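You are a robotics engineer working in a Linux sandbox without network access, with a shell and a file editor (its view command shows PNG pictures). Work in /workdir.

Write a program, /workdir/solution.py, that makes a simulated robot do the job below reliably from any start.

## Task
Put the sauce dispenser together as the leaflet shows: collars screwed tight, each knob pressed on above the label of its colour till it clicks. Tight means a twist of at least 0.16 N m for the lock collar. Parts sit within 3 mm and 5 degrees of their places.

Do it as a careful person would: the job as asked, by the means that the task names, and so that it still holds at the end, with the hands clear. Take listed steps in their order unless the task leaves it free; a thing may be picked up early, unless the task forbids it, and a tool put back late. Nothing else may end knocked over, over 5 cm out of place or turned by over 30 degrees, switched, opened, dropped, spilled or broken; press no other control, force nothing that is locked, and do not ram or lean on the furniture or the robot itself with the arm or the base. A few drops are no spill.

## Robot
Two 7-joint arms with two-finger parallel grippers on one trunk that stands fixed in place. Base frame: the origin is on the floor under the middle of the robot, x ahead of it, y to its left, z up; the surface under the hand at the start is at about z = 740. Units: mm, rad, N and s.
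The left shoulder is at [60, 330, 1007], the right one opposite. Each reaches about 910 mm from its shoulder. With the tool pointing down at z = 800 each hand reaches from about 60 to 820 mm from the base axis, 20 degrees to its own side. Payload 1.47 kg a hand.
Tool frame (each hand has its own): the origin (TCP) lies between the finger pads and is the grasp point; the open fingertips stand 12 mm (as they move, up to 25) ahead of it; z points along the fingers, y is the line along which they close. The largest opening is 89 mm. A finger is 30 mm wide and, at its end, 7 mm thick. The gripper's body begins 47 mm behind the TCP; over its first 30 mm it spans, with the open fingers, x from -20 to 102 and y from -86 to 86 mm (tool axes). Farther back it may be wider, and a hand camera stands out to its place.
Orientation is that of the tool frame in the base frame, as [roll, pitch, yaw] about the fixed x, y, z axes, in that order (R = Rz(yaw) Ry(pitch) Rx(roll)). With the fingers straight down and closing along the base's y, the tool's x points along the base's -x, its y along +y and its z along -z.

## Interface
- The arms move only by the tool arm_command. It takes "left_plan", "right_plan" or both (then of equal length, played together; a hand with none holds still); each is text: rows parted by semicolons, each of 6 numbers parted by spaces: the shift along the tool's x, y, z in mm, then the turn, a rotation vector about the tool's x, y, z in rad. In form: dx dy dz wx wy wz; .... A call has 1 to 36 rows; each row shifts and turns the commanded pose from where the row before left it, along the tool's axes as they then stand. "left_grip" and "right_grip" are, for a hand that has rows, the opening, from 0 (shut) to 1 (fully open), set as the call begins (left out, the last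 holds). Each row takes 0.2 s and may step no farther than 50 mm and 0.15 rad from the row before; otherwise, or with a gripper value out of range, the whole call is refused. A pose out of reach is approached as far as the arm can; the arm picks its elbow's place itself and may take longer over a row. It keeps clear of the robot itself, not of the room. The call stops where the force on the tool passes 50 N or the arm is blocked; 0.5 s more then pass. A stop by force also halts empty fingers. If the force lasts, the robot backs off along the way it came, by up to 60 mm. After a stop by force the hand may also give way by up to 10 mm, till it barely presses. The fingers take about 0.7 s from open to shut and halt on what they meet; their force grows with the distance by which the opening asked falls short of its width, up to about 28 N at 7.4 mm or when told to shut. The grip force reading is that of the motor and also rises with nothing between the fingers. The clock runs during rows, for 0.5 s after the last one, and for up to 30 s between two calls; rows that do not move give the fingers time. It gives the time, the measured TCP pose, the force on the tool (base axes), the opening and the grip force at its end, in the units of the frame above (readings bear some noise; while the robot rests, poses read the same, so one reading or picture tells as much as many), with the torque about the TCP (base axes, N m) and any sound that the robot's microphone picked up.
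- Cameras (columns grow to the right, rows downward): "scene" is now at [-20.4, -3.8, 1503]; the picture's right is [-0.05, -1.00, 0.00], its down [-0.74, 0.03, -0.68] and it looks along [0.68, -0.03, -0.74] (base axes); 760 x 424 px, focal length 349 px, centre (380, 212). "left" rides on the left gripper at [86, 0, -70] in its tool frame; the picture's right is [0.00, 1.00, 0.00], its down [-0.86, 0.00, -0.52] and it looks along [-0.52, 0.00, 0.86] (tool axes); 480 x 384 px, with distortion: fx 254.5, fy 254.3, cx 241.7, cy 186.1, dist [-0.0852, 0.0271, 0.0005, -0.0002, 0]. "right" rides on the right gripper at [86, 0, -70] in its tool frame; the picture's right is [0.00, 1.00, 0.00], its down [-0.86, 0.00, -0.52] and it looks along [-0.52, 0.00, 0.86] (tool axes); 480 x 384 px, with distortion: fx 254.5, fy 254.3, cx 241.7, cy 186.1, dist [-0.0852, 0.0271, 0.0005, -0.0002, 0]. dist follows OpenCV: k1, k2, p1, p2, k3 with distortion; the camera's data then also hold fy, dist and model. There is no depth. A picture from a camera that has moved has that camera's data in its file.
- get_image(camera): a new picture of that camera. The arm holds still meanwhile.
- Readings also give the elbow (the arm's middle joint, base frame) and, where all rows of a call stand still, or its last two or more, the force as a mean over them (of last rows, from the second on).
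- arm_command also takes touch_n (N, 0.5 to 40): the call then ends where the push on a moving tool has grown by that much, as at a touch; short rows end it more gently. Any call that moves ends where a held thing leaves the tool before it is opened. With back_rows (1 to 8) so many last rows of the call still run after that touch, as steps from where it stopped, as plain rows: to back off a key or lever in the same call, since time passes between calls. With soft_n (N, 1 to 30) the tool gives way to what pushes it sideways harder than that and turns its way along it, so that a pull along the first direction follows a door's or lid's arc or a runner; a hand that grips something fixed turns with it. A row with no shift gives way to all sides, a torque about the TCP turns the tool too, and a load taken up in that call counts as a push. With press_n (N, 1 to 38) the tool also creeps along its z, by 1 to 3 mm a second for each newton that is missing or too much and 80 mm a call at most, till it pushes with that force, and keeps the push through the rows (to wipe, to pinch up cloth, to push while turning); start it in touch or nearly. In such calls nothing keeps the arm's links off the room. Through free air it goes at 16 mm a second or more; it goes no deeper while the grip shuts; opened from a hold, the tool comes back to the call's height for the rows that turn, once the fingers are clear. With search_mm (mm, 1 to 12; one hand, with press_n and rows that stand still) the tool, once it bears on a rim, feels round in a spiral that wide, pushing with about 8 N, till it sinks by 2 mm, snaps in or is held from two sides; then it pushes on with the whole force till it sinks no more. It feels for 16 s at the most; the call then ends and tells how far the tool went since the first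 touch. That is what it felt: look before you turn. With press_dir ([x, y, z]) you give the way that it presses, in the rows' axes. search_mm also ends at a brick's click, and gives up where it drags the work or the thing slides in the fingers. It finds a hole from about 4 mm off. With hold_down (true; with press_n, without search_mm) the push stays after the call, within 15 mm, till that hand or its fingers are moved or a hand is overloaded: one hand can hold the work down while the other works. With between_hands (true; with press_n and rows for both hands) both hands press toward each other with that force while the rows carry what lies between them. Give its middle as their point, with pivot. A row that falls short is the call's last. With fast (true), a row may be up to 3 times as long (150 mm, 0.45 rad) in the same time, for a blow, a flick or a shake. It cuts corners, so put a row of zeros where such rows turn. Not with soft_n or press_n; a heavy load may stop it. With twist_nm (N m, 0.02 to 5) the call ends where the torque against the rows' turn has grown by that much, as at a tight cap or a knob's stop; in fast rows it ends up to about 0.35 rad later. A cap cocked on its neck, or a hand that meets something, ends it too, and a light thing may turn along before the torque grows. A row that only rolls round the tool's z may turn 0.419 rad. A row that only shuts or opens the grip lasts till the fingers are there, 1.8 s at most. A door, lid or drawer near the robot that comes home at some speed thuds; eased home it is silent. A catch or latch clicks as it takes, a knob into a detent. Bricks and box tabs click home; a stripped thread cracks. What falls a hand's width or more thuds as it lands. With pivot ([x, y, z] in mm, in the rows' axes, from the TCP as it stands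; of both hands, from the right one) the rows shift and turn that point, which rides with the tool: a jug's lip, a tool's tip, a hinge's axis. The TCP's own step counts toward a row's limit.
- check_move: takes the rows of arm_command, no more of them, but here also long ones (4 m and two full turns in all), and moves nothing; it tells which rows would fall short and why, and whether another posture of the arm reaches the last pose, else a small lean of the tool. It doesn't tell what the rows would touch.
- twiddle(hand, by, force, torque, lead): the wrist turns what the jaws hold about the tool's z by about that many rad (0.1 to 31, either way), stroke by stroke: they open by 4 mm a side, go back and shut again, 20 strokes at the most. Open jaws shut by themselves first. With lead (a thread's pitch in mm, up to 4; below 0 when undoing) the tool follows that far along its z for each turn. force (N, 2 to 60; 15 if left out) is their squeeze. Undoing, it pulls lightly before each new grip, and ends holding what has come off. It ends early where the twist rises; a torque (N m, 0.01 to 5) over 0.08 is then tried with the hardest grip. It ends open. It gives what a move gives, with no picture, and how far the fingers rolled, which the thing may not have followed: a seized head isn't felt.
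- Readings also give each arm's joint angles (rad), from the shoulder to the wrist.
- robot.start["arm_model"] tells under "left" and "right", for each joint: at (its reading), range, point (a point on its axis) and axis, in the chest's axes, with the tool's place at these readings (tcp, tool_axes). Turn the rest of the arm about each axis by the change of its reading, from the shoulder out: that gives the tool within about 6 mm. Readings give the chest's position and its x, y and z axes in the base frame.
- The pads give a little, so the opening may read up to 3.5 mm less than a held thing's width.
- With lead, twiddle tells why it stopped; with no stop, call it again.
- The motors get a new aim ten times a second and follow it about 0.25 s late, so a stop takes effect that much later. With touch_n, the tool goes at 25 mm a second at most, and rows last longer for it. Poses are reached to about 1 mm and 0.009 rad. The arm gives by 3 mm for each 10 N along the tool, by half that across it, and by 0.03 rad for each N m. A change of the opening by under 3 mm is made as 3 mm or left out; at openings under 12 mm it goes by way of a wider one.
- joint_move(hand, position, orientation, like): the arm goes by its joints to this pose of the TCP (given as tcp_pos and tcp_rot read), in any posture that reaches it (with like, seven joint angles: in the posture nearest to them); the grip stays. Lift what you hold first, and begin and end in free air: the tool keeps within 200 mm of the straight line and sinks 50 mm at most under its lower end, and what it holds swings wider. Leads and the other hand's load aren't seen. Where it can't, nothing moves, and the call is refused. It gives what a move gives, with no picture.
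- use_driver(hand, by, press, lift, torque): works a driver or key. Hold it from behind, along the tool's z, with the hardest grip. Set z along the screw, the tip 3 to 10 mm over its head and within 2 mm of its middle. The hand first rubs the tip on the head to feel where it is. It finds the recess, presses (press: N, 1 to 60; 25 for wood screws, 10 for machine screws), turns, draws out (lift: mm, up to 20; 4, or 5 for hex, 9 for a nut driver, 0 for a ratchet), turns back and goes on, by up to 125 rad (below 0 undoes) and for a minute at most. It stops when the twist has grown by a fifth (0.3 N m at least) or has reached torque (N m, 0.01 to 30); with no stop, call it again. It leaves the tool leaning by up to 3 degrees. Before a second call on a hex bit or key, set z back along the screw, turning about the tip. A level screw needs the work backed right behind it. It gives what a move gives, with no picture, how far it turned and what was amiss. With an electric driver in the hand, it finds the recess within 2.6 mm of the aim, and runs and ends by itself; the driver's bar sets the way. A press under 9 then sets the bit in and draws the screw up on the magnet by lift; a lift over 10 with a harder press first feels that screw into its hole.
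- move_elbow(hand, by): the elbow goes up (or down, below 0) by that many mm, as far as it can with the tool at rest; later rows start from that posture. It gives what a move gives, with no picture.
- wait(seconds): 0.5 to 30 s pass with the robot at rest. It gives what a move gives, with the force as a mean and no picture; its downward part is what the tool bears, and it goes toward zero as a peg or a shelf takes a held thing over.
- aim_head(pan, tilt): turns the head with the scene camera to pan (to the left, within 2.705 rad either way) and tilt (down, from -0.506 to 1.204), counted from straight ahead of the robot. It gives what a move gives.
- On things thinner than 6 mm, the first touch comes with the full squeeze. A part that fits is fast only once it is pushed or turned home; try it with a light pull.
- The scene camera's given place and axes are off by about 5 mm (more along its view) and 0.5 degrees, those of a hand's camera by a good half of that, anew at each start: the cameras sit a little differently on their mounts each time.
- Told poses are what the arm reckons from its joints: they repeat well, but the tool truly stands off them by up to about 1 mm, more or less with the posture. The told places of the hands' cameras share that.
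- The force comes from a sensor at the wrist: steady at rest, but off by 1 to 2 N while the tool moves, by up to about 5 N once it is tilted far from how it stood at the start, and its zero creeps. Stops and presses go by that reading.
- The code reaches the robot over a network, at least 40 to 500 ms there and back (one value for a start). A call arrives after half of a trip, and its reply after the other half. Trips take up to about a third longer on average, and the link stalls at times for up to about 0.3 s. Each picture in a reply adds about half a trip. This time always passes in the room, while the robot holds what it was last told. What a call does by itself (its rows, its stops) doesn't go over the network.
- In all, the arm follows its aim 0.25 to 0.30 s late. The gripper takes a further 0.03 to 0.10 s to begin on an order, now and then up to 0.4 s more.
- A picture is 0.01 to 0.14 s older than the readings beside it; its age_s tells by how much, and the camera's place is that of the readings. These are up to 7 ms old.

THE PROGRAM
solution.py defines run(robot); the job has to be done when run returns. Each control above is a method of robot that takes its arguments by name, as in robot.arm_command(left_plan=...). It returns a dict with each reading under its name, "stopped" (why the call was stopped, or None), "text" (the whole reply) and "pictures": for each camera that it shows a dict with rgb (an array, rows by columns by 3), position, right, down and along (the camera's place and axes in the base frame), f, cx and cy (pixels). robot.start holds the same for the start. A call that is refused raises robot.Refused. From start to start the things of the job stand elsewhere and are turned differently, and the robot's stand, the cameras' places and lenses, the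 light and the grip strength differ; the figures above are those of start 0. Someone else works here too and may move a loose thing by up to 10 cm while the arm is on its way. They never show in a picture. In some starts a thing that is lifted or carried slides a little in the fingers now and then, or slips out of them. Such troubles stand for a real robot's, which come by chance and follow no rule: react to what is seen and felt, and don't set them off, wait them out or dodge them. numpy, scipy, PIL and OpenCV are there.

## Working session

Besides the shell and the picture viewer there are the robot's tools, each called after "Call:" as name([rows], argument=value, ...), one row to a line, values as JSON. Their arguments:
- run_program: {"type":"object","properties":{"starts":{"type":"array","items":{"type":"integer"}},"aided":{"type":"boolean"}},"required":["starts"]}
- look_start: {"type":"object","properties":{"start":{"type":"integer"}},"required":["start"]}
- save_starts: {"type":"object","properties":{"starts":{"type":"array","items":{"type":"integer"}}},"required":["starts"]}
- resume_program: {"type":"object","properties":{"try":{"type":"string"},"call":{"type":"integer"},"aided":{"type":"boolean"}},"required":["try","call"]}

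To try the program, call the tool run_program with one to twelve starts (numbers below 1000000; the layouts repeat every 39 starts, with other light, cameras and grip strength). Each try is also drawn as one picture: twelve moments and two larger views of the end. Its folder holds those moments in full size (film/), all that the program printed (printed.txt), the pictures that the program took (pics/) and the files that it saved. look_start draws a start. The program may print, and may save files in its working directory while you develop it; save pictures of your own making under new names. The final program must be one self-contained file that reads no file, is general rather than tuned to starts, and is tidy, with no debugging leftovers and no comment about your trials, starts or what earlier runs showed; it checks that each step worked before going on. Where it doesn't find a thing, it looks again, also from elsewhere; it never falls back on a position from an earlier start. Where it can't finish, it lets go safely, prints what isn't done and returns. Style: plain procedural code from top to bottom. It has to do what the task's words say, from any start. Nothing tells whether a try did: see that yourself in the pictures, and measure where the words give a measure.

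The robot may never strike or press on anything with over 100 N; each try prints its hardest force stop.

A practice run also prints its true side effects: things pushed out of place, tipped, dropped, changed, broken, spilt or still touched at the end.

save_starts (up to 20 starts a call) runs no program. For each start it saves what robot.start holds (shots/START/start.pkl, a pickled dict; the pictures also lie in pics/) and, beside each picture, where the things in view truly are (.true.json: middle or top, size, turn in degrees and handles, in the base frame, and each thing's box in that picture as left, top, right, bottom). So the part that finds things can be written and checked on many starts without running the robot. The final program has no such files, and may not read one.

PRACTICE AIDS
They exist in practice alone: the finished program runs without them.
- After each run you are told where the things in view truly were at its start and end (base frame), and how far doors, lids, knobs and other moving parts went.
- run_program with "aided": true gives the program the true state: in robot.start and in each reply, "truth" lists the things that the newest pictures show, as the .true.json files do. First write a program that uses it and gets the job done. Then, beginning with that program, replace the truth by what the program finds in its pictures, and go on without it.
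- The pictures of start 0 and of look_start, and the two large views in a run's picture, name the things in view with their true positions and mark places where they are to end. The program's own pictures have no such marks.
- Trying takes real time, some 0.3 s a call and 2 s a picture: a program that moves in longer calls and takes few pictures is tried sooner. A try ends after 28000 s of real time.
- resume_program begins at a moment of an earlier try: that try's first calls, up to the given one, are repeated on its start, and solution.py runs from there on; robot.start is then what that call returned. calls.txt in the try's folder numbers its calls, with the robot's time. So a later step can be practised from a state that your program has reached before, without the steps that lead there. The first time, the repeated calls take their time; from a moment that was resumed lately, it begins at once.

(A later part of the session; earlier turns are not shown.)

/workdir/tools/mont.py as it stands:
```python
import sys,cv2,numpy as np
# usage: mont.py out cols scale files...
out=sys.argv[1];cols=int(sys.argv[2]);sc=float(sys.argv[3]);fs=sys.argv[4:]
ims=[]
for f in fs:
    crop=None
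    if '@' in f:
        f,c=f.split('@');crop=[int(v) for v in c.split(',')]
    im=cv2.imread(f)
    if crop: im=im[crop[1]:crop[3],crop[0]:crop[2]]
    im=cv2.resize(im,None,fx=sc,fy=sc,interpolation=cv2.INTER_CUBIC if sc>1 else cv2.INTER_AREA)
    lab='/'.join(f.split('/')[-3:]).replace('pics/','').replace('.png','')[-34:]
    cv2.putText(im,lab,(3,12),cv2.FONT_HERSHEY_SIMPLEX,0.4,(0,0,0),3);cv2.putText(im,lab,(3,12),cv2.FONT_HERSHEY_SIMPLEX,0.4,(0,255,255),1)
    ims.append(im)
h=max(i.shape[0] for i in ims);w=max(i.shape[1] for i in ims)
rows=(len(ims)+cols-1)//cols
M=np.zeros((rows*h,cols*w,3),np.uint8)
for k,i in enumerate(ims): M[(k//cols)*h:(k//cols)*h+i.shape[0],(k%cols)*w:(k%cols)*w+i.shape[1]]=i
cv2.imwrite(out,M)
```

```bash
cd /workdir; for s in 165 172 173; do echo "=== $s"; cut -c1-200 runs/034_start$s/log.txt | tail -45; done; cat tools/lg.py; cat tools/devtail.py | head -150
```

```text
=== 165
 140.1 #98   seated lid q 0.72 [565.0, -36.2, 820.6] err [0.1, 0.5, -0.9] yaw 0.2 tilt 0.2/0
 146.1 #102   feel free foot [565.5, -36.2, 826.0] F [-0.3, 0.0, -0.6] T [-0.01, -0.01, 0.01] w 31.6
 148.7 #103   feel free foot [565.6, -36.3, 778.1] F [-0.6, -0.1, -0.8] T [0.0, -0.07, 0.01] w 31.6
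 148.7 #104   held barrel q 0.33 err [-0.4, 0.1, 0.2] yaw -0.4 tilt 0.4/0
 148.7 #104   seated lid q 0.66 [564.9, -36.2, 820.4] err [-1.0, 0.4, -1.1] yaw 0.3 tilt 0.2/0
 154.7 #109   feel free foot [564.4, -36.8, 762.6] F [-0.2, -0.2, -0.7] T [0.02, -0.02, 0.01] w 31.6
 157.2 #110   feel touched foot [565.6, -35.9, 757.3] F [-0.6, -0.3, 0.3] T [0.01, -0.06, 0.02] w 31.6
 162.9 #115   seen barrel 1 q 0.73 [567.7, -37.5, 755.8] err [0.4, -0.4, -1.3] yaw -0.7 tilt 1.2/0
 166.6 #118   seen barrel 2 q 0.66 [565.9, -34.3, 757.2] err [-1.0, 1.0, 0.2] yaw 1.5 tilt 0.7/0
 166.6 #118   seated barrel q 0.75 [566.0, -35.5, 756.4] err [-1.0, 0.4, -0.6] yaw 0.8 tilt 0.1/0
 166.6 #118   check_seat right barrel True
 166.6 #118 DONE right barrel
 171.3 #121 GRASP left ('left', 'barrel') [509.09, 199.18, 859.63, -0.28, 0.0, 0.0] tw 0.00 open 50 cost 0
 174.7 #124   loose barrel q 0.69 [508.8, 199.0, 799.5] err [-0.2, -0.0, 0.5] yaw -0.4 tilt 0.0/0
 184.2 #129 DROP left barrel 0.74 [558.0, 109.3, 899.0]
 186.3 #131 TROUBLE in ('insert', 'left', 'barrel') the barrel slipped out of the fingers
 186.3 #133 HEARD thud, thud
 216.6 #154 CHECK left hand would fall short: row 10 (row 10: the arm would meet the robot's body; short by 19.0 mm and 0.0 rad; another posture of the arm reaches the last pose)
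 250.7 #157 CHECK left hand would fall short: row 11 (row 11: the arm would meet the robot's body; short by 10.0 mm and 0.0 rad; another posture of the arm reaches the last pose)
 250.7 #157 TROUBLE in ('inspect',) the way is out of reach
 279.1 #180 CHECK left hand would fall short: row 10 (row 10: the arm would meet the robot's body; short by 18.0 mm and 0.0 rad; another posture of the arm reaches the last pose)
 313.2 #183 CHECK left hand would fall short: row 11 (row 11: the arm would meet the robot's body; short by 8.0 mm and 0.0 rad; another posture of the arm reaches the last pose)
 313.2 #183 TROUBLE in ('inspect',) the way is out of reach
 343.2 #206 CHECK left hand would fall short: row 10 (row 10: the arm would meet the robot's body; short by 18.0 mm and 0.0 rad; another posture of the arm reaches the last pose)
 377.4 #209 CHECK left hand would fall short: row 11 (row 11: the arm would meet the robot's body; short by 7.0 mm and 0.0 rad; another posture of the arm reaches the last pose)
 377.4 #209 TROUBLE in ('inspect',) the way is out of reach
 405.3 #232 CHECK left hand would fall short: row 10 (row 10: the arm would meet the robot's body; short by 18.0 mm and 0.0 rad; another posture of the arm reaches the last pose)
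 439.4 #235 CHECK left hand would fall short: row 11 (row 11: the arm would meet the robot's body; short by 8.0 mm and 0.0 rad; another posture of the arm reaches the last pose)
 439.4 #235 TROUBLE in ('inspect',) the way is out of reach
 467.3 #258 CHECK left hand would fall short: row 10 (row 10: the arm would meet the robot's body; short by 16.0 mm and 0.0 rad; another posture of the arm reaches the last pose)
 501.4 #261 CHECK left hand would fall short: row 11 (row 11: the arm would meet the robot's body; short by 8.0 mm and 0.0 rad; another posture of the arm reaches the last pose)
 501.4 #261 TROUBLE in ('inspect',) the way is out of reach
 530.4 #284 CHECK left hand would fall short: row 10 (row 10: the arm would meet the robot's body; short by 21.0 mm and 0.0 rad; another posture of the arm reaches the last pose)
 564.5 #287 CHECK left hand would fall short: row 11 (row 11: the arm would meet the robot's body; short by 8.0 mm and 0.0 rad; another posture of the arm reaches the last pose)
 564.5 #287 TROUBLE in ('inspect',) the way is out of reach
 593.1 #310 CHECK left hand would fall short: row 10 (row 10: the arm would meet the robot's body; short by 18.0 mm and 0.0 rad; another posture of the arm reaches the last pose)
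 627.2 #313 CHECK left hand would fall short: row 11 (row 11: the arm would meet the robot's body; short by 10.0 mm and 0.0 rad; another posture of the arm reaches the last pose)
 627.2 #313 TROUBLE in ('inspect',) the way is out of reach
 656.0 #336 CHECK left hand would fall short: row 10 (row 10: the arm would meet the robot's body; short by 19.0 mm and 0.0 rad; another posture of the arm reaches the last pose)
 687.6 #339 CHECK left hand would fall short: row 11 (row 11: the arm would meet the robot's body; short by 8.0 mm and 0.0 rad; another posture of the arm reaches the last pose)
 687.6 #339 TROUBLE in ('inspect',) the way is out of reach
 715.6 #362 CHECK left hand would fall short: row 10 (row 10: the arm would meet the robot's body; short by 21.0 mm and 0.0 rad; another posture of the arm reaches the last pose)
 750.5 #365 CHECK left hand would fall short: row 11 (row 11: the arm would meet the robot's body; short by 8.0 mm and 0.0 rad; another posture of the arm reaches the last pose)
 750.5 #365 TROUBLE in ('inspect',) the way is out of reach
 750.5 #365 FAILED left barrel
=== 172
 190.7 #121   loose lid q 0.45 none
 195.3 #124   loose lid q 0.43 none
 195.3 #124 TROUBLE in ('measure_from_above',) the lid is not where it was
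 204.1 #129   seen lid 1 q 0.48 [549.0, -109.4, 823.5] err [-2.6, -12.5, -1.2] yaw -0.1 tilt 3.2/3
 206.9 #132   seen lid 2 q 0.44 [549.1, -108.8, 824.3] err [-2.5, -12.5, -0.2] yaw 0.5 tilt 4.4/3
 206.9 #132   check_seat left lid False
 209.9 #135   body q 0.56 err [0.3, 0.7, -1.0] yaw 0.2 tilt 0.0/0
 209.9 #136 GRASP left ('left', 'lid') [560.11, -55.45, 879.5, -1.77, 0.08, -0.01] tw -1.12 open 29 cost 5
 214.4 #139   loose lid q 0.44 none
 218.8 #142   loose lid q 0.43 none
 218.8 #142 TROUBLE in ('measure_from_above',) the lid is not where it was
 227.6 #147   seen lid 1 q 0.49 [549.1, -108.3, 823.8] err [-2.4, -12.1, -0.7] yaw 0.6 tilt 4.4/3
 231.2 #150   seen lid 2 q 0.44 [549.2, -107.4, 824.4] err [-2.1, -10.5, -0.4] yaw 0.7 tilt 3.2/3
 231.2 #150   check_seat left lid False
 235.0 #153   body q 0.57 err [-0.1, 0.3, -1.1] yaw 0.2 tilt 0.0/0
 235.0 #154 GRASP left ('left', 'lid') [560.52, -52.91, 878.41, -1.77, 0.06, -0.0] tw -1.12 open 29 cost 4
 247.6 #159 POSTURE left True [0.19, 0.2, -0.52, 1.56, 0.1, 1.41, -0.34]
 252.2 #162   loose lid q 0.46 none
 256.7 #165   loose lid q 0.43 none
 256.7 #165 TROUBLE in ('measure_from_above',) the lid is not where it was
 265.3 #170   seen lid 1 q 0.47 [549.0, -109.0, 823.6] err [-2.7, -12.1, -1.2] yaw 0.0 tilt 3.2/3
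 268.1 #173   seen lid 2 q 0.44 [549.1, -108.7, 824.4] err [-2.4, -12.0, -0.3] yaw 0.3 tilt 3.6/3
 268.1 #173   check_seat left lid False
 271.1 #176   body q 0.57 err [-3.0, 0.6, -1.3] yaw -0.1 tilt 0.0/0
 271.1 #177 GRASP left ('left', 'lid') [560.4, -54.72, 878.87, -1.78, 0.06, -0.01] tw -1.12 open 29 cost 4
 275.6 #180   loose lid q 0.47 none
 280.1 #183   loose lid q 0.42 none
 280.1 #183 TROUBLE in ('measure_from_above',) the lid is not where it was
 288.7 #188   seen lid 1 q 0.49 [549.2, -108.1, 824.2] err [-2.4, -11.9, -0.3] yaw 0.7 tilt 4.5/3
 291.5 #191   seen lid 2 q 0.47 [549.2, -108.3, 824.3] err [-2.3, -12.1, -0.2] yaw 0.8 tilt 4.5/3
 291.5 #191   check_seat left lid False
 294.5 #194   body q 0.57 err [-2.7, 0.7, -1.5] yaw 0.0 tilt 0.0/0
 294.5 #195 GRASP left ('left', 'lid') [560.23, -55.05, 879.57, -1.77, 0.08, -0.01] tw -1.11 open 29 cost 5
 299.3 #198   loose lid q 0.44 none
 304.7 #201   loose lid q 0.44 none
 304.7 #201 TROUBLE in ('measure_from_above',) the lid is not where it was
 314.0 #206   seen lid 1 q 0.48 [549.0, -109.5, 823.7] err [-2.6, -12.4, -1.1] yaw -0.1 tilt 2.9/3
 317.0 #209   seen lid 2 q 0.44 [549.0, -108.6, 824.4] err [-2.4, -12.3, -0.2] yaw 0.3 tilt 4.2/3
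 317.0 #209   check_seat left lid False
 320.1 #212   body q 0.57 err [-2.7, 0.7, -1.4] yaw 0.0 tilt 0.0/0
 320.1 #213 GRASP left ('left', 'lid') [560.51, -55.21, 879.36, -1.78, 0.07, -0.01] tw -1.12 open 29 cost 5
 324.8 #216   loose lid q 0.43 none
 329.4 #219   loose lid q 0.44 none
 329.4 #219 TROUBLE in ('measure_from_above',) the lid is not where it was
 329.4 #219 FAILED left lid
=== 173
  29.6 #20 FOUND True missing []
  49.6 #25   body q 0.87 err [1.2, -0.9, -1.5] yaw -0.2 tilt 0.0/0
  49.6 #25 SLIDE [-96  12   0]
  56.4 #28   feel free z 822.1 F [0.2, 0.2, -0.3] T [-0.03, 0.02, 0.0] w 34.0
  69.5 #36   body q 0.88 err [1.0, -0.8, -1.6] yaw 0.1 tilt 0.0/0
  77.5 #41   body q 0.89 err [0.0, 0.7, -2.0] yaw 0.1 tilt 0.0/0
  77.5 #42 GRASP left ('left', 'lid') [616.72, 218.2, 794.12, 0.0, -0.0, -0.0] tw 0.20 open 21 cost 5
  81.6 #45   loose lid q 0.80 [675.8, 218.1, 775.8] err [0.8, 0.1, -1.2] yaw 0.0 tilt 0.0/0
  88.7 #49 PLANNED {('left', 'lid'): 0.04, ('right', 'ball'): 0.14, ('right', 'spring'): 0.12}
  89.7 #50 DROP left lid 0.04 [675.6, 218.6, 790.0]
  91.9 #52 TROUBLE in ('insert', 'left', 'lid') the lid slipped out of the fingers
 133.8 #77   loose lid q 0.23 none
 133.8 #77   inspect ('left', 'lid') [669.7, 218.6, 775.5] False
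 199.7 #98   loose lid q 0.17 none
 199.7 #98   inspect ('left', 'lid') [424.1, 9.8, 843.7] False
 234.3 #101   loose lid q 0.21 none
 234.3 #101   inspect ('left', 'lid') [669.7, 218.6, 775.5] False
 327.2 #120 POSTURE left True [0.22, 0.2, -0.55, 1.56, 0.1, 1.41, -0.34]
 331.4 #123   loose lid q 0.32 none
 331.4 #123   inspect ('left', 'lid') [529.1, -18.3, 827.1] False
 365.7 #126   loose lid q 0.22 none
 365.7 #126   inspect ('left', 'lid') [669.6, 218.4, 775.9] False
 459.7 #147   loose lid q 0.21 none
 459.7 #147   inspect ('left', 'lid') [669.6, 218.4, 775.9] False
 459.7 #147 SEARCHED ('left', 'lid') False
 459.7 #147 FAILED left lid
exec(open('/workdir/tools/dev.py').read())
import os
def load(run):
    d='/workdir/runs/'+run
    L=pickle.load(open(d+'/log.pkl','rb'));pics=sorted((f for f in glob.glob(d+'/pics/*.png') if not os.path.basename(f).startswith('000_')),key=lambda f:int(os.path.basename(f).split('_')[0]))
    E=[e for e in L['log'] if e['call']=='get_image']
    for e,f in zip(E,pics[-len(E):]): e['file']=f
    return L,E
def view_of(L,e,mount=None):
    p=dict(e['pic']);p['rgb']=cv2.imread(e['file'])[:,:,::-1].copy()
    v=make_view(p,e['tool'],e['width'],L['mount'][e['hand']] if mount is None else mount)
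    return v
def truths(e,kind):
    return [t for t in e['reply'].get('truth') or [] if KIND.get(t['name'])==kind]
def nearest_truth(e,kind,p):
    T=truths(e,kind);return min(T,key=lambda t:np.linalg.norm(np.array(t['centre'][:2])-p[:2])) if T else None
def calls(run,a,b,hand):
    L,E=load(run)
    for e in L['log']:
        if a<=e['n']<=b and hand+'_tcp_pos' in e['reply']:
            r=e['reply'];A=e['args'];pl=A.get(hand+'_plan','');rows=[list(map(float,x.split())) for x in pl.split(';')] if pl else []
            print(e['n'],'%.1f'%r['t'],len(rows),np.sum(rows,0) if rows else e['call'],{k:round(v,2) if isinstance(v,float) else v for k,v in A.items() if 'plan' not in k},np.array(r[hand+'_tcp_pos']),'%.3f'%r[hand+'_tcp_rot'][2],'F',np.array(r[hand+'_wrist_force']),'T%.2f'%r[hand+'_torque'][2],'w',r[hand+'_width'],(r.get('stopped') or '')[:30],r.get('heard') or '')


# ======== development logging (not part of the final program)
import pickle as _pk, traceback as _tb, time as _tm
_LOG=[];_LINES=[];_TRUTH=[None]
_KIND={'sauce dispenser':'body','spout lid':'lid','pump barrel':'barrel','valve ball':'ball','pump spring':'spring','pump plunger':'plunger','lock collar':'collar','red pump knob':'knob','yellow pump knob':'knob'}
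def _say(*a):
    _LINES.append('%6.1f #%d '%(JOB['reading']['t'],_N[0])+' '.join(str(x) for x in a))
_N=[0]
def _r(v,n=1): return np.round(np.asarray(v,float),n).tolist()
class _Robot:
    def __init__(s,r): s.r=r;s.start=r.start;s.Refused=r.Refused
    def __getattr__(s,name):
        def f(**kw):
            out=getattr(s.r,name)(**kw);_N[0]+=1
            e={'n':_N[0],'call':name,'args':kw,'reply':{k:v for k,v in out.items() if k not in('pictures','text')}}
            if name=='get_image':
                h=kw['camera'];e['pic']={k:v for k,v in out['pictures'][h].items() if k!='rgb'};e['tool']=tool_of(h);e['width']=reading(h,'width');e['hand']=h;e['stage']=list(_STAGE)
                e['held']=dict(JOB['held'][h]) if h in JOB['held'] else None;e['things']=dict(JOB['things']);_TRUTH[0]=out.get('truth')
            if name=='check_move' and 'every row' not in out['text']: _say('CHECK',out['text'][:200])
            if out.get('stopped') and 'as much as was asked' not in out['stopped']: _say('STOP',out['stopped'][:160])
            if out.get('heard'): _say('HEARD',out['heard'])
            if 'search_mm' in kw: _say('SPIRAL',out['text'][:300])
            _LOG.append(e);return out
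        return f
_STAGE=[]
def _err(kind,pose):
    best=None
    for t in _TRUTH[0] or []:
        if _KIND.get(t['name'])==kind:
            y=np.radians(t.get('yaw',0));c=np.array(t['centre'],float)
            mine=place(pose,{'lid':(0,-14,32.5),'body':(0,0,44)}.get(kind,(0,0,PARTS.get(kind,{}).get('height',0)/2)))
            d=mine-c
            if best is None or np.linalg.norm(d)<best[0]: best=(np.linalg.norm(d),'err %s yaw %.1f tilt %.1f/%s'%(_r(d),np.degrees(wrap(yaw_of(pose)-y,np.pi/2 if kind=='barrel' else 2*np.pi)) if kind in('lid','body','barrel') else 0,np.degrees(np.arccos(np.clip(pose[2,2],-1,1))),t.get('tilt')))
    return best[1] if best else ''
def _wrap(name,after=None):
    f=globals()[name]
    def g(*a,**k):
        _STAGE.append((name,)+tuple(x for x in a if isinstance(x,str)))
        try: out=f(*a,**k)
        except Trouble as t:
            if not hasattr(t,'said'): t.said=1;_say('TROUBLE in',_STAGE[-1],t)
            raise
        finally: _STAGE.pop()
        if after: after(out,*a)
        return out
    globals()[name]=g
def _h(h): return 'F %s T %s w %s'%(_r(reading(h,'wrist_force')),_r(reading(h,'torque'),2),reading(h,'width'))
_Q=[0]
_fit0=fit
def fit(*a,**k):
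    pose,q=_fit0(*a,**k);_Q[0]=q
    return pose,q
_wrap('plan_grasp',lambda o,h,k:_say('GRASP',h,k,*([_r(pose_numbers(h,o[1]),2),'tw %.2f open %.0f cost %.0f'%(twist_of(h,o[1]),o[2],o[0])] if o else ['none'])))
_wrap('feel_down',lambda o,h,*a:_say('  feel','touched' if o else 'free','foot %s'%_r(held_pose(h)[:3,3]) if h in JOB['held'] else 'z %.1f'%tool_of(h)[2,3],_h(h)))
_wrap('plan_drag',lambda o,k:_say('DRAG',k,o and _r(o[1])))
_wrap('plan_slide',lambda o:_say('SLIDE',o))
_wrap('plan_set_down',lambda o,h:_say('SETDOWN',h,_r(pose_numbers(h,o[0]),2),o[1]))
_wrap('measure_loose',lambda o,k,p,v:_say('  loose',k,'q %.2f'%_Q[0],*([_r(middle_of(k,o)),_err(k,o)] if o is not None else ['none'])))
_wrap('measure_held',lambda o,h,v,s:_say('  held',JOB['held'][h]['kind'],'q %.2f'%_Q[0],_err(JOB['held'][h]['kind'],held_pose(h))))
_wrap('measure_seated',lambda o,h,k,*a:_say('  seated',k,'q %.2f'%o[1],_r(o[0][:3,3]),_err(k,o[0])) if _STAGE[-1][0] not in('bore_contrast','seen_at_well') else _SQ.append(o[1]))
_SQ=[]
def _seen(o,h,k,v):
    if k not in('ball','spring'): _say('  seen',k,len(v),'q %.2f'%max(_SQ),*([_r(o[:3,3]),_err(k,o)] if o is not None else ['none']))
    _SQ.clear()
_wrap('seen_at_well',_seen)
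_wrap('measure_body',lambda o,h:_say('  body q %.2f'%_Q[0],_err('body',JOB['things']['','body'])))
_wrap('bore_contrast',lambda o,h,k,v:_say('  bore',k,'%.3f'%o))
_wrap('screw_collar',lambda o,h:_say('  screwed %.2f'%JOB['turned']))
_wrap('tighten',lambda o,h:_say('  tighten',o,_h(h)))
_wrap('check_seat',lambda o,h,k:_say('  check_seat',h,k,o))
_wrap('search_for',lambda o,k:_say('SEARCHED',k,o,*([_r(middle_of(k[1],JOB['things'][k])),_err(k[1],JOB['things'][k])] if o else [])))
_wrap('inspect',lambda o,k,s,v:_say('  inspect',k,_r(middle_of(k[1],s)),o is not None))
_wrap('find_everything',lambda o,v:_say('FOUND',o,'missing',[(h,k) for h in SIDE for k in STEPS if (h,k) not in JOB['things']]))
_wrap('take_posture',lambda o,h,*a:_say('POSTURE',h,bool(o),_r(reading(h,'joint angles'),2)) if _N[0]>3 else 0)
_wrap('install',lambda o,h,k:_say('DONE' if o else 'FAILED',h,k))
for _n in ('measure_target','pick_up','insert','press_knob','look_into_well','look_at_well','make_fast','find_labels','slide_body','let_go','set_down','pass_gate','approach','measure_from_above'): _wrap(_n)
_run0=run
def run(robot):
    t0=_tm.time()
    try: _run0(_Robot(robot))
    except Exception: _LINES.append(_tb.format_exc());print("CRASH",_tb.format_exc().splitlines()[-1])
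    finally:
        open('log.txt','w').write('\n'.join(_LINES));_pk.dump({'log':_LOG,'mount':JOB['mount']},open('log.pkl','wb'))
        print('done %d of 14, %d calls, sim %.0f s, real %.0f s'%(len(JOB['done']),_N[0],JOB['reading']['t'],_tm.time()-t0))
```

```bash
cd /workdir; cat src/a_head.py src/c_models.py; cat src/d_see.py; cat /tmp/mont.py
```

```text
"""Assemble the two-well sauce dispenser as its leaflet shows.

Each arm builds the pump whose knob lies on its side. Parts are found and measured by matching the outlines of
simple solid models to the hand cameras' pictures. Units are mm, rad and N; poses are 4 x 4 matrices.
"""
import cv2
import numpy as np
from scipy.spatial.transform import Rotation

SIDE = {"left": 1, "right": -1}
OTHER = {"left": "right", "right": "left"}
TABLE = 740.0
STEPS = ("lid", "barrel", "ball", "spring", "plunger", "collar", "knob")

# width: the opening that the jaws read on the part. tips: heights over its foot at which the fingertips may be.
# seat: the height of its foot over the table when it is in place. rest: that height when the hand lets go of it.
PARTS = {
    "lid": {"width": 11.9, "height": 65, "tips": (26,), "seat": 80, "rest": 80},
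    "barrel": {"width": 32.8, "height": 110, "tips": (90, 93), "seat": 17, "rest": 17},
    "ball": {"width": 15.9, "height": 16, "tips": (2, 4, 5.5), "seat": 25, "rest": 129},
    "spring": {"width": 23.8, "height": 40, "tips": (22, 26), "seat": 47, "rest": 109},
    "plunger": {"width": 11.9, "height": 95, "tips": (62, 68), "seat": 87, "rest": 87},
    "collar": {"width": 43.5, "height": 17, "tips": (2, 5, 7.5), "seat": 115, "rest": 121},
    "knob": {"width": 35.6, "height": 23, "tips": (3, 6, 8), "seat": 172, "rest": 174},
}

# The narrow places that each part passes on its way down: the thing that it meets there, how high the part's foot
# then is over that thing's foot, the play to each side, and the step by which a part that sticks there is turned.
GATES = {
    "lid": [("body", 88, 1.2, 0.006)],
    "barrel": [("lid", 12, 0.8, 0), ("lid", -51, 1.0, 0.035)],
    "ball": [("barrel", 110, 5, 0)],
    "spring": [("barrel", 110, 1.2, 0)],
    "plunger": [("barrel", 110, 0.8, 0)],
    "collar": [("plunger", 95, 1.2, 0), ("barrel", 110, 0.7, 0)],
    "knob": [("plunger", 95, 0.9, 0)],
}

# The collar's thread: how far it leads for each radian, and by how much it turns till it is tight.
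THREAD_LEAD = 3.0 / (2 * np.pi)
THREAD_TURN = 4 * np.pi

# The ways in which a part may rest: how far it is tipped, and how high its foot then is over the floor.
UPRIGHT = (0.0, 0.0)
ON_SIDE = {"barrel": (1.524, 16.8), "spring": (np.pi / 2, 12), "plunger": (1.657, 13.8),
           "collar": (np.pi / 2, 22.1), "knob": (1.7, 17.7)}
UPSIDE_DOWN = {"collar": (np.pi, 17), "knob": (np.pi, 22)}
# How far a part that leans on something may be tipped, and how it is turned about its own axis.
LEANS = {"lid": [(tilt, spin) for tilt in (0.35, 0.6, 0.85, 1.1) for spin in np.arange(4) * np.pi / 4],
         "barrel": [(tilt, 0) for tilt in (0.55, 0.8, 1.05, 1.3, 1.85, 2.1)],
         "plunger": [(tilt, 0) for tilt in (0.55, 0.8, 1.05, 1.3, 1.9, 2.15, 2.4)]}
# Where along its axis a fallen part may be gripped.
FALLEN_GRIPS = {"barrel": (55, 44, 98, 22), "spring": (22, 28), "plunger": (48, 62, 34, 78),
                "collar": (8.5,), "knob": (9.5,)}

# What is known at the moment. A thing's key is (hand, kind), with "" as the hand of the dispenser's body.
#   robot, reading, heard: the robot, its last reply and the sounds of the present step
#   mount, colour, well: for each hand, its camera's place, its pump's colour and its well's x on the body
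#   things, held, clutter: the poses of what rests, of what each hand holds, and a map of what is not part of the job
#   done, turned, left_over_well: the finished steps, the collar's turn, and whether a part was let go over its well
#   overhead, sought, failed_grips: the last view into each well, and the places and grips that did not work for a part
JOB = {}


class Trouble(Exception):
    """A step did not go as planned."""


# ---------------------------------------------------------------- models
# An edge is a list of rows: point, tangent, thickness. With a thickness it is the middle line of a round rod of
# that radius, and shows as the two sides of the rod. Every part has its origin under its foot and z up.

def ring(radius, z, thickness=0.0, spacing=1.5):
    a = np.linspace(0, 2 * np.pi, max(16, int(2 * np.pi * radius / spacing)), endpoint=False)
    flat = np.zeros_like(a)
    return np.c_[radius * np.cos(a), radius * np.sin(a), flat + z, -np.sin(a), np.cos(a), flat, flat + thickness]


def line(a, b, thickness=0.0, spacing=2.0):
    a, b = np.array(a, float), np.array(b, float)
    count = max(2, int(np.linalg.norm(b - a) / spacing))
    points = a + (b - a) * ((np.arange(count) + 0.5) / count)[:, None]
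    return np.c_[points, np.tile(np.r_[unit(b - a), thickness], (count, 1))]


def rectangle(x0, x1, y0, y1, z, corner=1.0, thickness=0.0, spacing=2.0):
    sides = [line((x0 + corner, y, z), (x1 - corner, y, z), thickness, spacing) for y in (y0, y1)]
    ends = [line((x, y0 + corner, z), (x, y1 - corner, z), thickness, spacing) for x in (x0, x1)]
    return np.vstack(sides + ends)


def rod(radius, z0, z1, spacing=2.0):
    return line((0, 0, z0), (0, 0, z1), radius, spacing)


def model(edges, solids):
    return {"edges": np.vstack(edges), "solids": solids}


MODELS = {
    "body": model([rectangle(3.1, 118.4, -67.7, 67.7, 86.2, 12, 1.5, 4),
                   rectangle(-118.4, -3.1, -67.7, 67.7, 86.2, 12, 1.5, 4)], [(-120, 120, -70, 70, 0, 84)]),
    "tray": model([rectangle(-109.4, 109.4, -139.4, 139.4, 8.5, 14, 0, 5)], []),
    "lid": model([rectangle(-58, 58, -70, 70, 12, 3, 0, 3), ring(17, 12),
                  rectangle(21.5, 25.5, -20, 20, 24), rectangle(-25.5, -21.5, -20, 20, 24),
                  line((0, -52, 15), (0, -52, 46), 5.8)],
                 [(-58, 58, -70, 70, 0, 12), (21.5, 25.5, -20, 20, 12, 24), (-25.5, -21.5, -20, 20, 12, 24)]),
    "barrel": model([ring(16.8, 110), ring(13.5, 110), rod(16.75, 84, 108), rod(16.75, 2, 72), ring(16.75, 0),
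                     rectangle(-20.3, 20.3, -20.3, 20.3, 82, spacing=1), rectangle(-20.3, 20.3, -20.3, 20.3, 75)],
                    [(16.6, 0, 110), (-20.3, 20.3, -20.3, 20.3, 75, 82)]),
    "ball": model([ring(0, 8, 7.8)], []),
    "spring": model([ring(10.9, 38.5, 1.1), ring(10.9, 1.5, 1.1), rod(12, 2, 38)], [(10, 0, 38)]),
    "plunger": model([ring(12.75, 0), ring(12.75, 13), rod(12.75, 0, 13), rod(5.95, 14, 92), ring(4.85, 95, spacing=1)],
                     [(12.75, 0, 13), (5.9, 13, 92)]),
    "collar": model([ring(22.1, 0.3), ring(22.1, 17), rod(22.1, 0, 17), ring(6.9, 17)], [(22.1, 0.3, 17)]),
    "knob": model([ring(17.8, 0), rod(17.8, 0, 17), ring(15.8, 17.3, 1.9)], [(17.8, 0, 17.3), (15.5, 17, 21)]),
    "spout": model([line((0, -52, 12), (0, -52, 48), 5.5), line((0, -62, 58.5), (0, -86, 58.5), 5.5),
                    line((0, -62, 58.5), (0, -86, 58.5), 3.4)], []),
    "coils": model([ring(10.9, z, 1.0) for z in np.linspace(1.5, 38.5, 9)] + [rod(12, 2, 38)], [(9, 0, 40)]),
    "mouth": model([ring(16.8, 110), ring(13.5, 110)], []),
    "stem": model([rod(5.95, 48, 92), ring(4.85, 95, spacing=1)], [(5.9, 13, 92)]),
}

# What shows only when a part lies upside down.
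UNDERSIDES = {"collar": model([ring(17.2, 0.3)], []), "knob": model([ring(6.2, 0)], [])}

# What the hand has to keep clear of, where that is more than the model's solids.
HULLS = {
    "body": [(-121, 121, -71, 71, 0, 88)],
    "tray": [(-110, -105, -140, 140, 0, 9), (105, 110, -140, 140, 0, 9),
             (-110, 110, -140, -135, 0, 9), (-110, 110, 135, 140, 0, 9)],
    "lid": MODELS["lid"]["solids"] + [(-6, 6, -98, -46, 0, 65)],
    "barrel": [(17, 0, 110), (-20, 20, -20, 20, 0, 82)],
    "ball": [(8, 0, 16)],
    "spring": [(12, 0, 40)],
    "knob": [(18, 0, 23)],
}
TRAY_FLOOR = 4.0
# The holder rings on a tray: how far inward and how far ahead of its middle, radius and height.
HOLDERS = {"barrel": (71, 90, 21, 26), "plunger": (71, 15, 17, 14), "ball": (30, -105, 8, 8)}


def fingertip(width):
    """How far the fingertips stand ahead of the TCP at an opening."""
    return np.sqrt(55 ** 2 - (width / 2 - 9) ** 2) - 30.04


def hand_boxes(width):
    """The gripper as boxes in the tool frame: first the fingers, then links, body, camera and wrist."""
    half, tip = width / 2, fingertip(width)
    elbow_y, elbow_z = np.interp(width, (0, 26, 53, 89), (52, 66, 76, 89)), tip - 59 - 0.15 * width
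    finger = [(-16, 16, half, half + 7, tip - 43, tip), (-8, 8, half + 7, half + 13, tip - 45, tip - 10)]
    links = [(-15, 15, half + 6, half + 24, tip - 65, tip - 36), (-9, 9, half + 20, elbow_y, -75, elbow_z + 6)]
    mirrored = [(x0, x1, -y1, -y0, z0, z1) for x0, x1, y0, y1, z0, z1 in finger + links]
    rest = [(-24, 24, -55, 55, -80, -47), (-40, 40, -52, 52, -170, -80), (40, 113, -18, 18, -105, -62),
            (-65, 65, -65, 65, -310, -170)]
    return finger + mirrored[:2] + links + mirrored[2:] + rest


def hand_points(width):
    boxes = hand_boxes(width)
    return np.vstack([box_points(box, spacing) for box, spacing in zip(boxes, [7] * 4 + [15] * 7 + [35])])


FINGER_EDGES = [((14.3, 2.5, -0.6), (14.3, 6.0, -0.6)), ((11, 0.2, -2.2), (-11, 0.2, -2.2)),
                ((-14.2, 0.2, -5), (-14.2, 0.2, -34)), ((16.1, 7.1, -3), (16.1, 7.1, -9)),
                ((8.1, 14.1, -14), (8.1, 14.1, -29)), ((-15.2, 3.5, -41), (-15.2, 6, -41))]


def finger_model(width):
    edges = []
    for side in (1, -1):
        for ends in FINGER_EDGES:
            a, b = (np.array(ends) + (0, width / 2, fingertip(width))) * (1, side, 1)
            edges.append(line(a, b, spacing=1.0))
    return model(edges, [])


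# ---------------------------------------------------------------- measuring in pictures

def project(view, points):
    """Pixels of points given in the base frame."""
    local = place(view["to_camera"], points)
    depth = np.maximum(local[..., 2], 1.0)
    x, y = np.clip(local[..., 0] / depth, -3, 3), np.clip(local[..., 1] / depth, -3, 3)
    k1, k2, p1, p2, k3 = view["dist"]
    r2 = x * x + y * y
    gain = 1 + r2 * (k1 + r2 * (k2 + r2 * k3))
    u = x * gain + 2 * p1 * x * y + p2 * (r2 + 2 * x * x)
    v = y * gain + p1 * (r2 + 2 * y * y) + 2 * p2 * x * y
    return np.stack([view["f"] * u + view["cx"], view["fy"] * v + view["cy"]], -1)


def sample(image, pixels, method=cv2.INTER_LINEAR):
    grid = pixels.astype(np.float32).reshape(len(pixels), -1, 2)
    values = cv2.remap(image, grid[..., 0], grid[..., 1], method, borderMode=cv2.BORDER_CONSTANT)
    return values.reshape(pixels.shape[:-1] + image.shape[2:])


def blurred(values, sigma):
    return cv2.GaussianBlur(values.astype(np.float32), (0, 0), sigma)


def make_view(picture, tool, width, mount):
    """A picture with its camera's place, and a mask of where the gripper does not hide the scene."""
    camera = tool @ mount
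    view = {key: picture[key] for key in ("f", "fy", "cx", "cy", "dist", "rgb")}
    view.update(smooth=blurred(picture["rgb"], 0.6), tool=tool, width=width,
                eye=camera[:3, 3], to_camera=np.linalg.inv(camera))
    clear = np.zeros(picture["rgb"].shape[:2], np.uint8)
    clear[3:-18, 3:-3] = 1
    for box in hand_boxes(width)[:8]:
        pixels = project(view, place(tool, box_points(box, 15)))
        cv2.fillConvexPoly(clear, cv2.convexHull(np.round(pixels).astype(np.int32)), 0)
    view["clear"] = cv2.erode(clear, None)
    return view


def shows(view, points):
    return sample(view["clear"], project(view, points), cv2.INTER_NEAREST) > 0


def outline(shape, pose, view, others=()):
    """The visible edges of a model: points and tangents in the base frame."""
    edges = shape["edges"]
    eye = place(np.linalg.inv(pose), view["eye"])
    across = np.cross(edges[:, 3:6], eye - edges[:, :3])
    reach = np.linalg.norm(across, axis=1, keepdims=True) + 1e-6
    sine = np.minimum(edges[:, 6:] / reach, 0.99)
    towards = np.cross(across, edges[:, 3:6]) / reach
    middle = edges[:, :3] + towards * edges[:, 6:] * sine
    offset = across / reach * edges[:, 6:] * np.sqrt(1 - sine ** 2)
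    rods = edges[:, 6] > 0
    points = np.vstack([middle + offset, (middle - offset)[rods]])
    tangents = np.vstack([edges[:, 3:6], edges[rods, 3:6]])
    rays = unit(eye - points)
    keep = np.linalg.norm(np.cross(tangents, rays), axis=1) > 0.15
    along = points[:, None] + rays[:, None] * (np.arange(1, 26) ** 1.5)[:, None]
    keep &= distance_to(shape["solids"], along).min(1) > -0.3
    for other_solids, other_pose in list(others) + ([view["load"]] if "load" in view else []):
        keep &= distance_to(other_solids, place(np.linalg.inv(other_pose) @ pose, along)).min(1) > -0.3
    points, tangents = place(pose, points[keep]), tangents[keep] @ pose[:3, :3].T
    if len(points):
        keep = shows(view, points)
        points, tangents = points[keep], tangents[keep]
    return points, tangents


def edge_matches(shape, pose, pivot, view, span, others=()):
    """For each outline point: how its pixel moves with steps of a pivot frame, and the picture's edges across it.

    The edges come as offsets in pixels and strengths from 0 to 1.
    """
    points, tangents = outline(shape, pose, view, others)
    if len(points) == 0:
        return np.zeros((0, 6)), np.zeros((0, 5)), np.zeros((0, 5))
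    pixels = project(view, points)
    along = unit(project(view, points + 0.05 * tangents) - pixels)
    normal = along[:, ::-1] * (1, -1)
    slopes = np.stack([((project(view, points + 0.05 * axis) - pixels) * normal).sum(1) / 0.05
                       for axis in np.eye(3)], 1)
    jacobian = np.hstack([slopes @ pivot[:3, :3], np.cross(points - pivot[:3, 3], slopes) @ pivot[:3, :3]])
    offsets = np.arange(-span - 1.5, span + 1.6, 0.5)
    across = pixels[:, None] + normal[:, None] * offsets[:, None]
    before, here, after = (sample(view["smooth"], across + along[:, None] * d, cv2.INTER_CUBIC) for d in (-1, 0, 1))
    mean = (before + here + after) / 3
    rise = np.linalg.norm(mean[:, 2:] - mean[:, :-2], axis=2)
    drift = np.linalg.norm(after - before, axis=2)[:, 2:-2] / 2
    low, mid, high = rise[:, :-2], rise[:, 1:-1], rise[:, 2:]
    peak = (mid > low) & (mid >= high) & (sample(view["clear"], across[:, 2:-2], cv2.INTER_NEAREST) > 0)
    strength = peak * mid ** 2 / (mid ** 2 + 6 * drift ** 2 + 7.0 ** 2)
    place_of = offsets[2:-2] + 0.25 * (high - low) / np.maximum(2 * mid - low - high, 1e-6) * peak
    best = np.argsort(-strength, 1)[:, :5]
    return jacobian, np.take_along_axis(place_of, best, 1), np.take_along_axis(strength, best, 1)


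def agreement(matches, steps, blur):
    """For each pose step, the summed strength of the edges that the outline then lies on."""
    jacobian, offsets, strengths = matches
    misses = offsets - (steps @ jacobian.T)[..., None]
    return (strengths * np.exp(-0.5 * (misses / blur) ** 2)).max(-1).sum(-1)


def fit(shape, start, views, spread, span=6, others=(), pivot=None):
    """Refine a pose, which may be off by about `spread` in each of the six steps along the pivot's (or its own) axes.

    Returns the pose and the share of its visible outline that lies on edges of the pictures.
    """
    spread = np.maximum(np.array(spread, float), 1e-5)
    random = np.random.default_rng(0)
    first = pivot = start if pivot is None else pivot
    inner = np.linalg.inv(pivot) @ start
    for search in (True, False, False):
        found = [edge_matches(shape, pivot @ inner, pivot, view, span if search else 3, others) for view in views]
        matches = jacobian, offsets, strengths = [np.vstack(part) for part in zip(*found)]
        if len(jacobian) < 12:
            return start, 0.0
        step = np.zeros(6)
        if search:
            few = [part[::1 + len(jacobian) // 300] for part in matches]
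            scatter = spread
            for blur in (span / 4 + 0.5, span / 6 + 0.6, span / 10 + 0.7, 0.9):
                steps = np.vstack([step, step + scatter * random.standard_normal((250, 6))])
                merit = agreement(few, steps, blur) / len(few[0]) - 0.006 * ((steps / spread) ** 2).sum(1)
                elite = steps[np.argsort(-merit)[:12]]
                step, scatter = elite[0], np.sqrt(((elite - elite[0]) ** 2).mean(0))
        so_far = step_between(first, pivot)
        for blur in (1.0, 0.9, 0.8, 0.7, 0.6, 0.6):
            misses = offsets - (jacobian @ step)[:, None]
            weights = strengths * np.exp(-0.5 * (misses / blur) ** 2)
            weights /= weights.sum(1, keepdims=True) + 0.3
            normal = (jacobian.T * weights.sum(1)) @ jacobian + np.diag(spread ** -2)
            pull = jacobian.T @ (weights * misses).sum(1) - (so_far + step) / spread ** 2
            step = step + np.linalg.solve(normal, pull)
        pivot = pivot @ motion(step)
    return pivot @ inner, float(agreement(matches, step, 0.8)) / len(jacobian)
import sys;A=sys.argv[1:];sys.argv=['x']
exec(open('/workdir/tools/lg.py').read())
def mont(run,ns,out,cols=3):
    L,E=load(run);ims=[]
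    for n in ns:
        e=min(E,key=lambda e:abs(e['n']-n));im=cv2.imread(e['file']);cv2.putText(im,'%s #%d'%(run,e['n']),(5,20),0,0.6,(0,0,255),2);ims.append(im)
    return ims
ims=[]
for a in A:
    run,ns=a.split(':');ims+=mont(run,[int(x) for x in ns.split(',')],None)
while len(ims)%3: ims.append(np.zeros_like(ims[0]))
cv2.imwrite('/tmp/m.png',np.vstack([np.hstack(ims[i:i+3]) for i in range(0,len(ims),3)]))
```

```bash
cd /workdir; python3 /tmp/mont.py 034_start173:45,58,61,66,68,77,101,126; head -30 runs/034_start172/log.txt | cut -c1-180
```

```text
  29.2 #20 FOUND True missing []
  48.2 #25   body q 0.90 err [1.3, -0.2, -1.2] yaw 0.1 tilt 0.0/0
  48.2 #25 SLIDE [-54  36   0]
  57.6 #28   feel free z 821.9 F [0.3, 0.0, 0.1] T [0.01, 0.05, -0.01] w 33.7
  73.0 #36   body q 0.89 err [1.6, 0.6, -1.2] yaw 0.3 tilt 0.0/0
  80.8 #41   body q 0.90 err [-0.8, 0.1, -1.0] yaw 0.2 tilt 0.0/0
  80.8 #42 GRASP left ('left', 'lid') [621.76, 156.38, 794.21, 0.03, -0.0, -0.0] tw 0.33 open 29 cost 0
  84.8 #45   loose lid q 0.82 [679.9, 158.2, 776.3] err [0.9, -0.2, -0.7] yaw -0.2 tilt 0.0/0
  91.5 #49 PLANNED {('left', 'lid'): 0.85, ('left', 'collar'): 0.04, ('left', 'barrel'): 0.77}
  97.0 #50 DROP left lid 0.85 [550.1, -110.6, 940.6]
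  99.1 #52 TROUBLE in ('insert', 'left', 'lid') the lid slipped out of the fingers
 107.4 #57   seen lid 1 q 0.49 [549.3, -108.2, 824.2] err [-2.2, -12.1, -0.3] yaw 0.5 tilt 4.5/3
 110.2 #60   seen lid 2 q 0.47 [549.3, -108.1, 824.4] err [-2.1, -12.0, -0.1] yaw 0.7 tilt 4.6/3
 110.2 #60   check_seat left lid False
 113.3 #63   body q 0.57 err [-0.1, 0.0, -1.2] yaw 0.1 tilt 0.0/0
 113.3 #64 GRASP left ('left', 'lid') [560.57, -54.99, 879.75, -1.77, 0.08, -0.0] tw -1.11 open 29 cost 5
 118.0 #67   loose lid q 0.45 none
 123.4 #70   loose lid q 0.43 none
 123.4 #70 TROUBLE in ('measure_from_above',) the lid is not where it was
 132.1 #75   seen lid 1 q 0.47 [549.1, -109.7, 823.5] err [-2.5, -12.6, -1.4] yaw -0.1 tilt 3.0/3
 134.9 #78   seen lid 2 q 0.45 [549.0, -108.5, 824.3] err [-2.2, -12.3, -0.3] yaw 0.3 tilt 4.4/3
 134.9 #78   check_seat left lid False
 137.9 #81   body q 0.57 err [0.1, -0.1, -1.1] yaw 0.1 tilt 0.0/0
 137.9 #82 GRASP left ('left', 'lid') [560.74, -55.25, 879.39, -1.78, 0.08, -0.0] tw -1.12 open 29 cost 5
 142.8 #85   loose lid q 0.43 none
 147.4 #88   loose lid q 0.44 none
 147.4 #88 TROUBLE in ('measure_from_above',) the lid is not where it was
 156.3 #93   seen lid 1 q 0.47 [549.5, -109.4, 823.3] err [-2.3, -12.4, -1.4] yaw 0.1 tilt 3.3/3
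 159.1 #96   seen lid 2 q 0.44 [549.2, -108.6, 824.2] err [-2.1, -12.2, -0.4] yaw 0.3 tilt 4.1/3
 159.1 #96   check_seat left lid False
```

View /tmp/m.png

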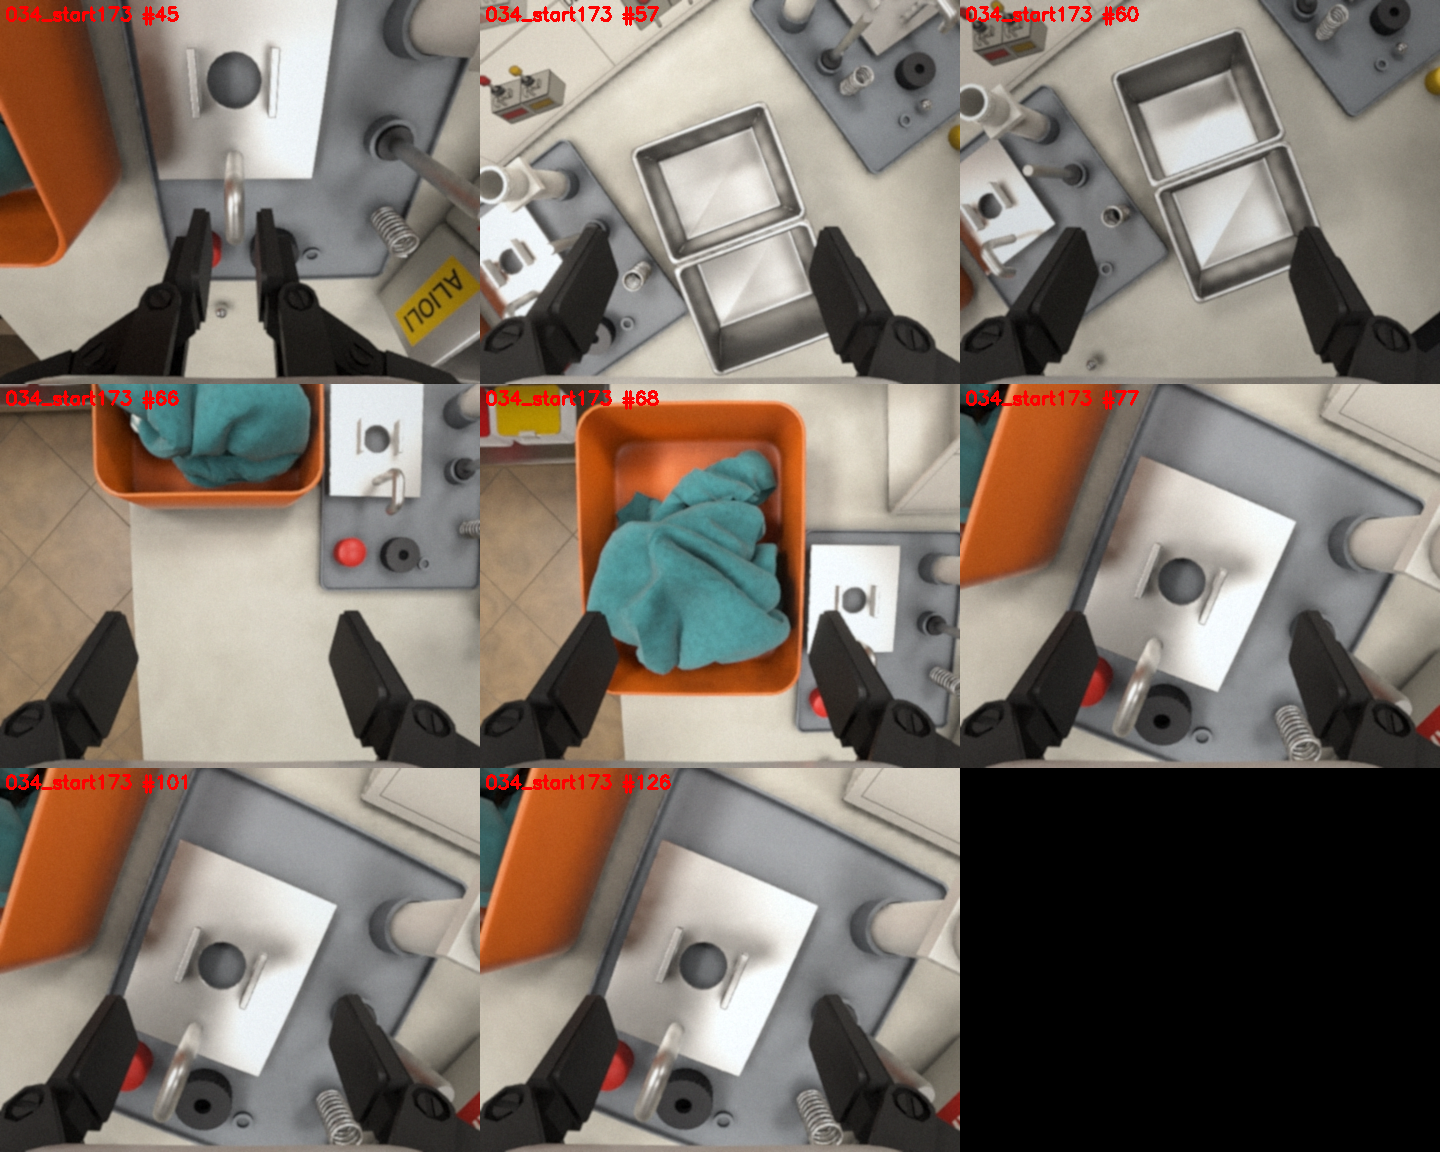

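```bash
cd /workdir; sed -n 1,60p tools/cover.py; cat tools/build.sh; cat tools/dev.py | head -30
```

```text
"""how many fallen parts can be gripped: real cases and random ones"""
exec(open('/workdir/tools/alllay.py').read().split("if __name__")[0])
import time
def scene(run,pick):
    L,E,V=setup(run);JOB['clutter']=find_clutter(V['left']+V['right']);JOB['well']={'left':-60,'right':60}
    e=pick(E);JOB['things']=dict(e['things']);JOB['done']=[(h,'lid') for h in SIDE];return L,E,e
def tryit(key):
    for h in (key[0],OTHER[key[0]]):
        g=plan_grasp(h,key)
        if g is not None: return h,g[1:]+g[:1]
    return None,None
def real():
  for s,key in ((64,('right','barrel')),(65,('left','barrel')),(68,('left','barrel')),(66,('left','plunger'))):
    scene('026_start%d'%s,lambda E:[e for e in E if e['stage'] and e['stage'][-1][0]=='measure_from_above' and e['n']<=484][-1])
    t=time.time();h,g=tryit(key)
    print(s,h,g and (pose_numbers(h,g[0]),g[1],g[2],'gap %.1f'%gap_to(obstacles(skip=[key]),place(g[0],hand_points(g[1])))),'%.0fs'%(time.time()-t),flush=True)
def random_cases(kind,runs,n,seed=0):
    rng=np.random.default_rng(seed)
    for run in runs:
      for hand in SIDE:
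        key=hand,kind
        L,E,V=setup(run);CL=find_clutter(V['left']+V['right'])
        S=[e for e in E if key in e['things'] and e['stage'] and e['stage'][0]==('install',hand,kind)]
        if not S: continue
        JOB.update(clutter=CL,well={'left':-60,'right':60},things=dict(S[0]['things']),done=[(h,'lid') for h in SIDE])
        a=JOB['things'].pop(key)[:3,3];k=0
        for _ in range(300):
            c=a+np.r_[rng.normal(size=2)*55,0];f=floor_under(c)
            if f>TABLE+10: continue
            pose=frame(c*(1,1,0))@resting(kind,ON_SIDE[kind],f,rng.uniform(-3.14,3.14)) if kind in ON_SIDE else frame((c[0],c[1],f))
            Q=box_points((-24,24,-24,24,0,110),3);P=place(pose,Q[distance_to(hull_of(kind),Q)<0.3])
            if min(gap_to([o for o in obstacles() if o[0] is not HULLS['tray']],P),clutter_gaps(P).min())<=0: continue
            pose=raised(pose,max(0,-gap_to([o for o in obstacles() if o[0] is HULLS['tray']],P))*2)
            JOB['things'][key]=pose;yield run,key,pose
            JOB['things'].pop(key,None);k+=1
            if k==n: break
if __name__=='__main__':
    if sys.argv[1]=='real': real()
    else:
        for kind in sys.argv[1:]:
            res=[];t=time.time()
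            for run,key,pose in random_cases(kind,layouts()[::3],2):
                h,g=tryit(key);res.append(h is not None)
                if h is None: print('  none',run,key,middle_of(kind,pose),'body gap %.0f'%gap_to([(HULLS['body'],JOB['things']['','body'])],place(pose,part_points(kind))),'dist %.0f'%np.linalg.norm((middle_of(kind,pose)-shoulder(key[0]))[:2]),flush=True)
            print(kind,sum(res),len(res),'%.0fs'%(time.time()-t),flush=True)
#!/bin/sh
cd /workdir; cat src/*.py > solution.py
[ "$1" = final ] || cat tools/devtail.py $2 >> solution.py
python3 -m py_compile solution.py && wc -l solution.py
"""loads the src modules into one namespace, as the final file would"""
import glob,pickle,numpy as np
def build(skip=()):
    return ''.join(open(f).read() for f in sorted(glob.glob('/workdir/src/*.py')) if not any(s in f for s in skip))
exec(compile(build(),'solution','exec'))
np.set_printoptions(precision=2,suppress=True,linewidth=170)
SURVEYS=[0,6,23,19,1,4,10,15,18,21,24,25,29,33,37,38]
def survey_data(s):
    return pickle.load(open(glob.glob(f'/workdir/runs/01[23]_start{s}/survey.pkl')[0],'rb'))
def truth_of(D):
    th={}
    for d in D:
        for t in d['truth'] or []: th[(t['name'],tuple(t['centre']))]=t
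    return list(th.values())
KIND={'sauce dispenser':'body','spout lid':'lid','pump barrel':'barrel','valve ball':'ball','pump spring':'spring','pump plunger':'plunger','lock collar':'collar','red pump knob':'knob','yellow pump knob':'knob','first pump tray':'tray','second pump tray':'tray'}
def true_pose(t):
    k=KIND.get(t['name']);yaw=np.radians(t.get('yaw',0));c=np.array(t['centre'],float);c[2]=t.get('foot_top_z',[0])[0]
    if k=='lid': c[:2]+=14*np.array([-np.sin(yaw),np.cos(yaw)])
    return k,frame(c,yaw)
import cv2
def nominal():
    a=np.radians(31.14);N=np.eye(4);N[:3,:3]=np.array([[0,1,0],[-np.cos(a),0,-np.sin(a)],[-np.sin(a),0,np.cos(a)]]).T;N[:3,3]=[86,0,-70];return N
def told(p):
    T=np.eye(4);T[:3,:3]=Rotation.from_matrix(np.array([p['right'],p['down'],p['along']]).T).as_matrix();T[:3,3]=p['position'];return T
def overlay(view,items,scale=3,box=None,gamma=0.8,mask=False,pad=12):
    """items: (shape,pose[,others])"""
    px=[]
    for it in items:
        P,_=outline(it[0],it[1],view,*it[2:]);px.append(project(view,P) if len(P) else np.zeros((0,2)))
    im=(255*(view['rgb']/255)**gamma).astype(np.uint8)[:,:,::-1].copy()
```

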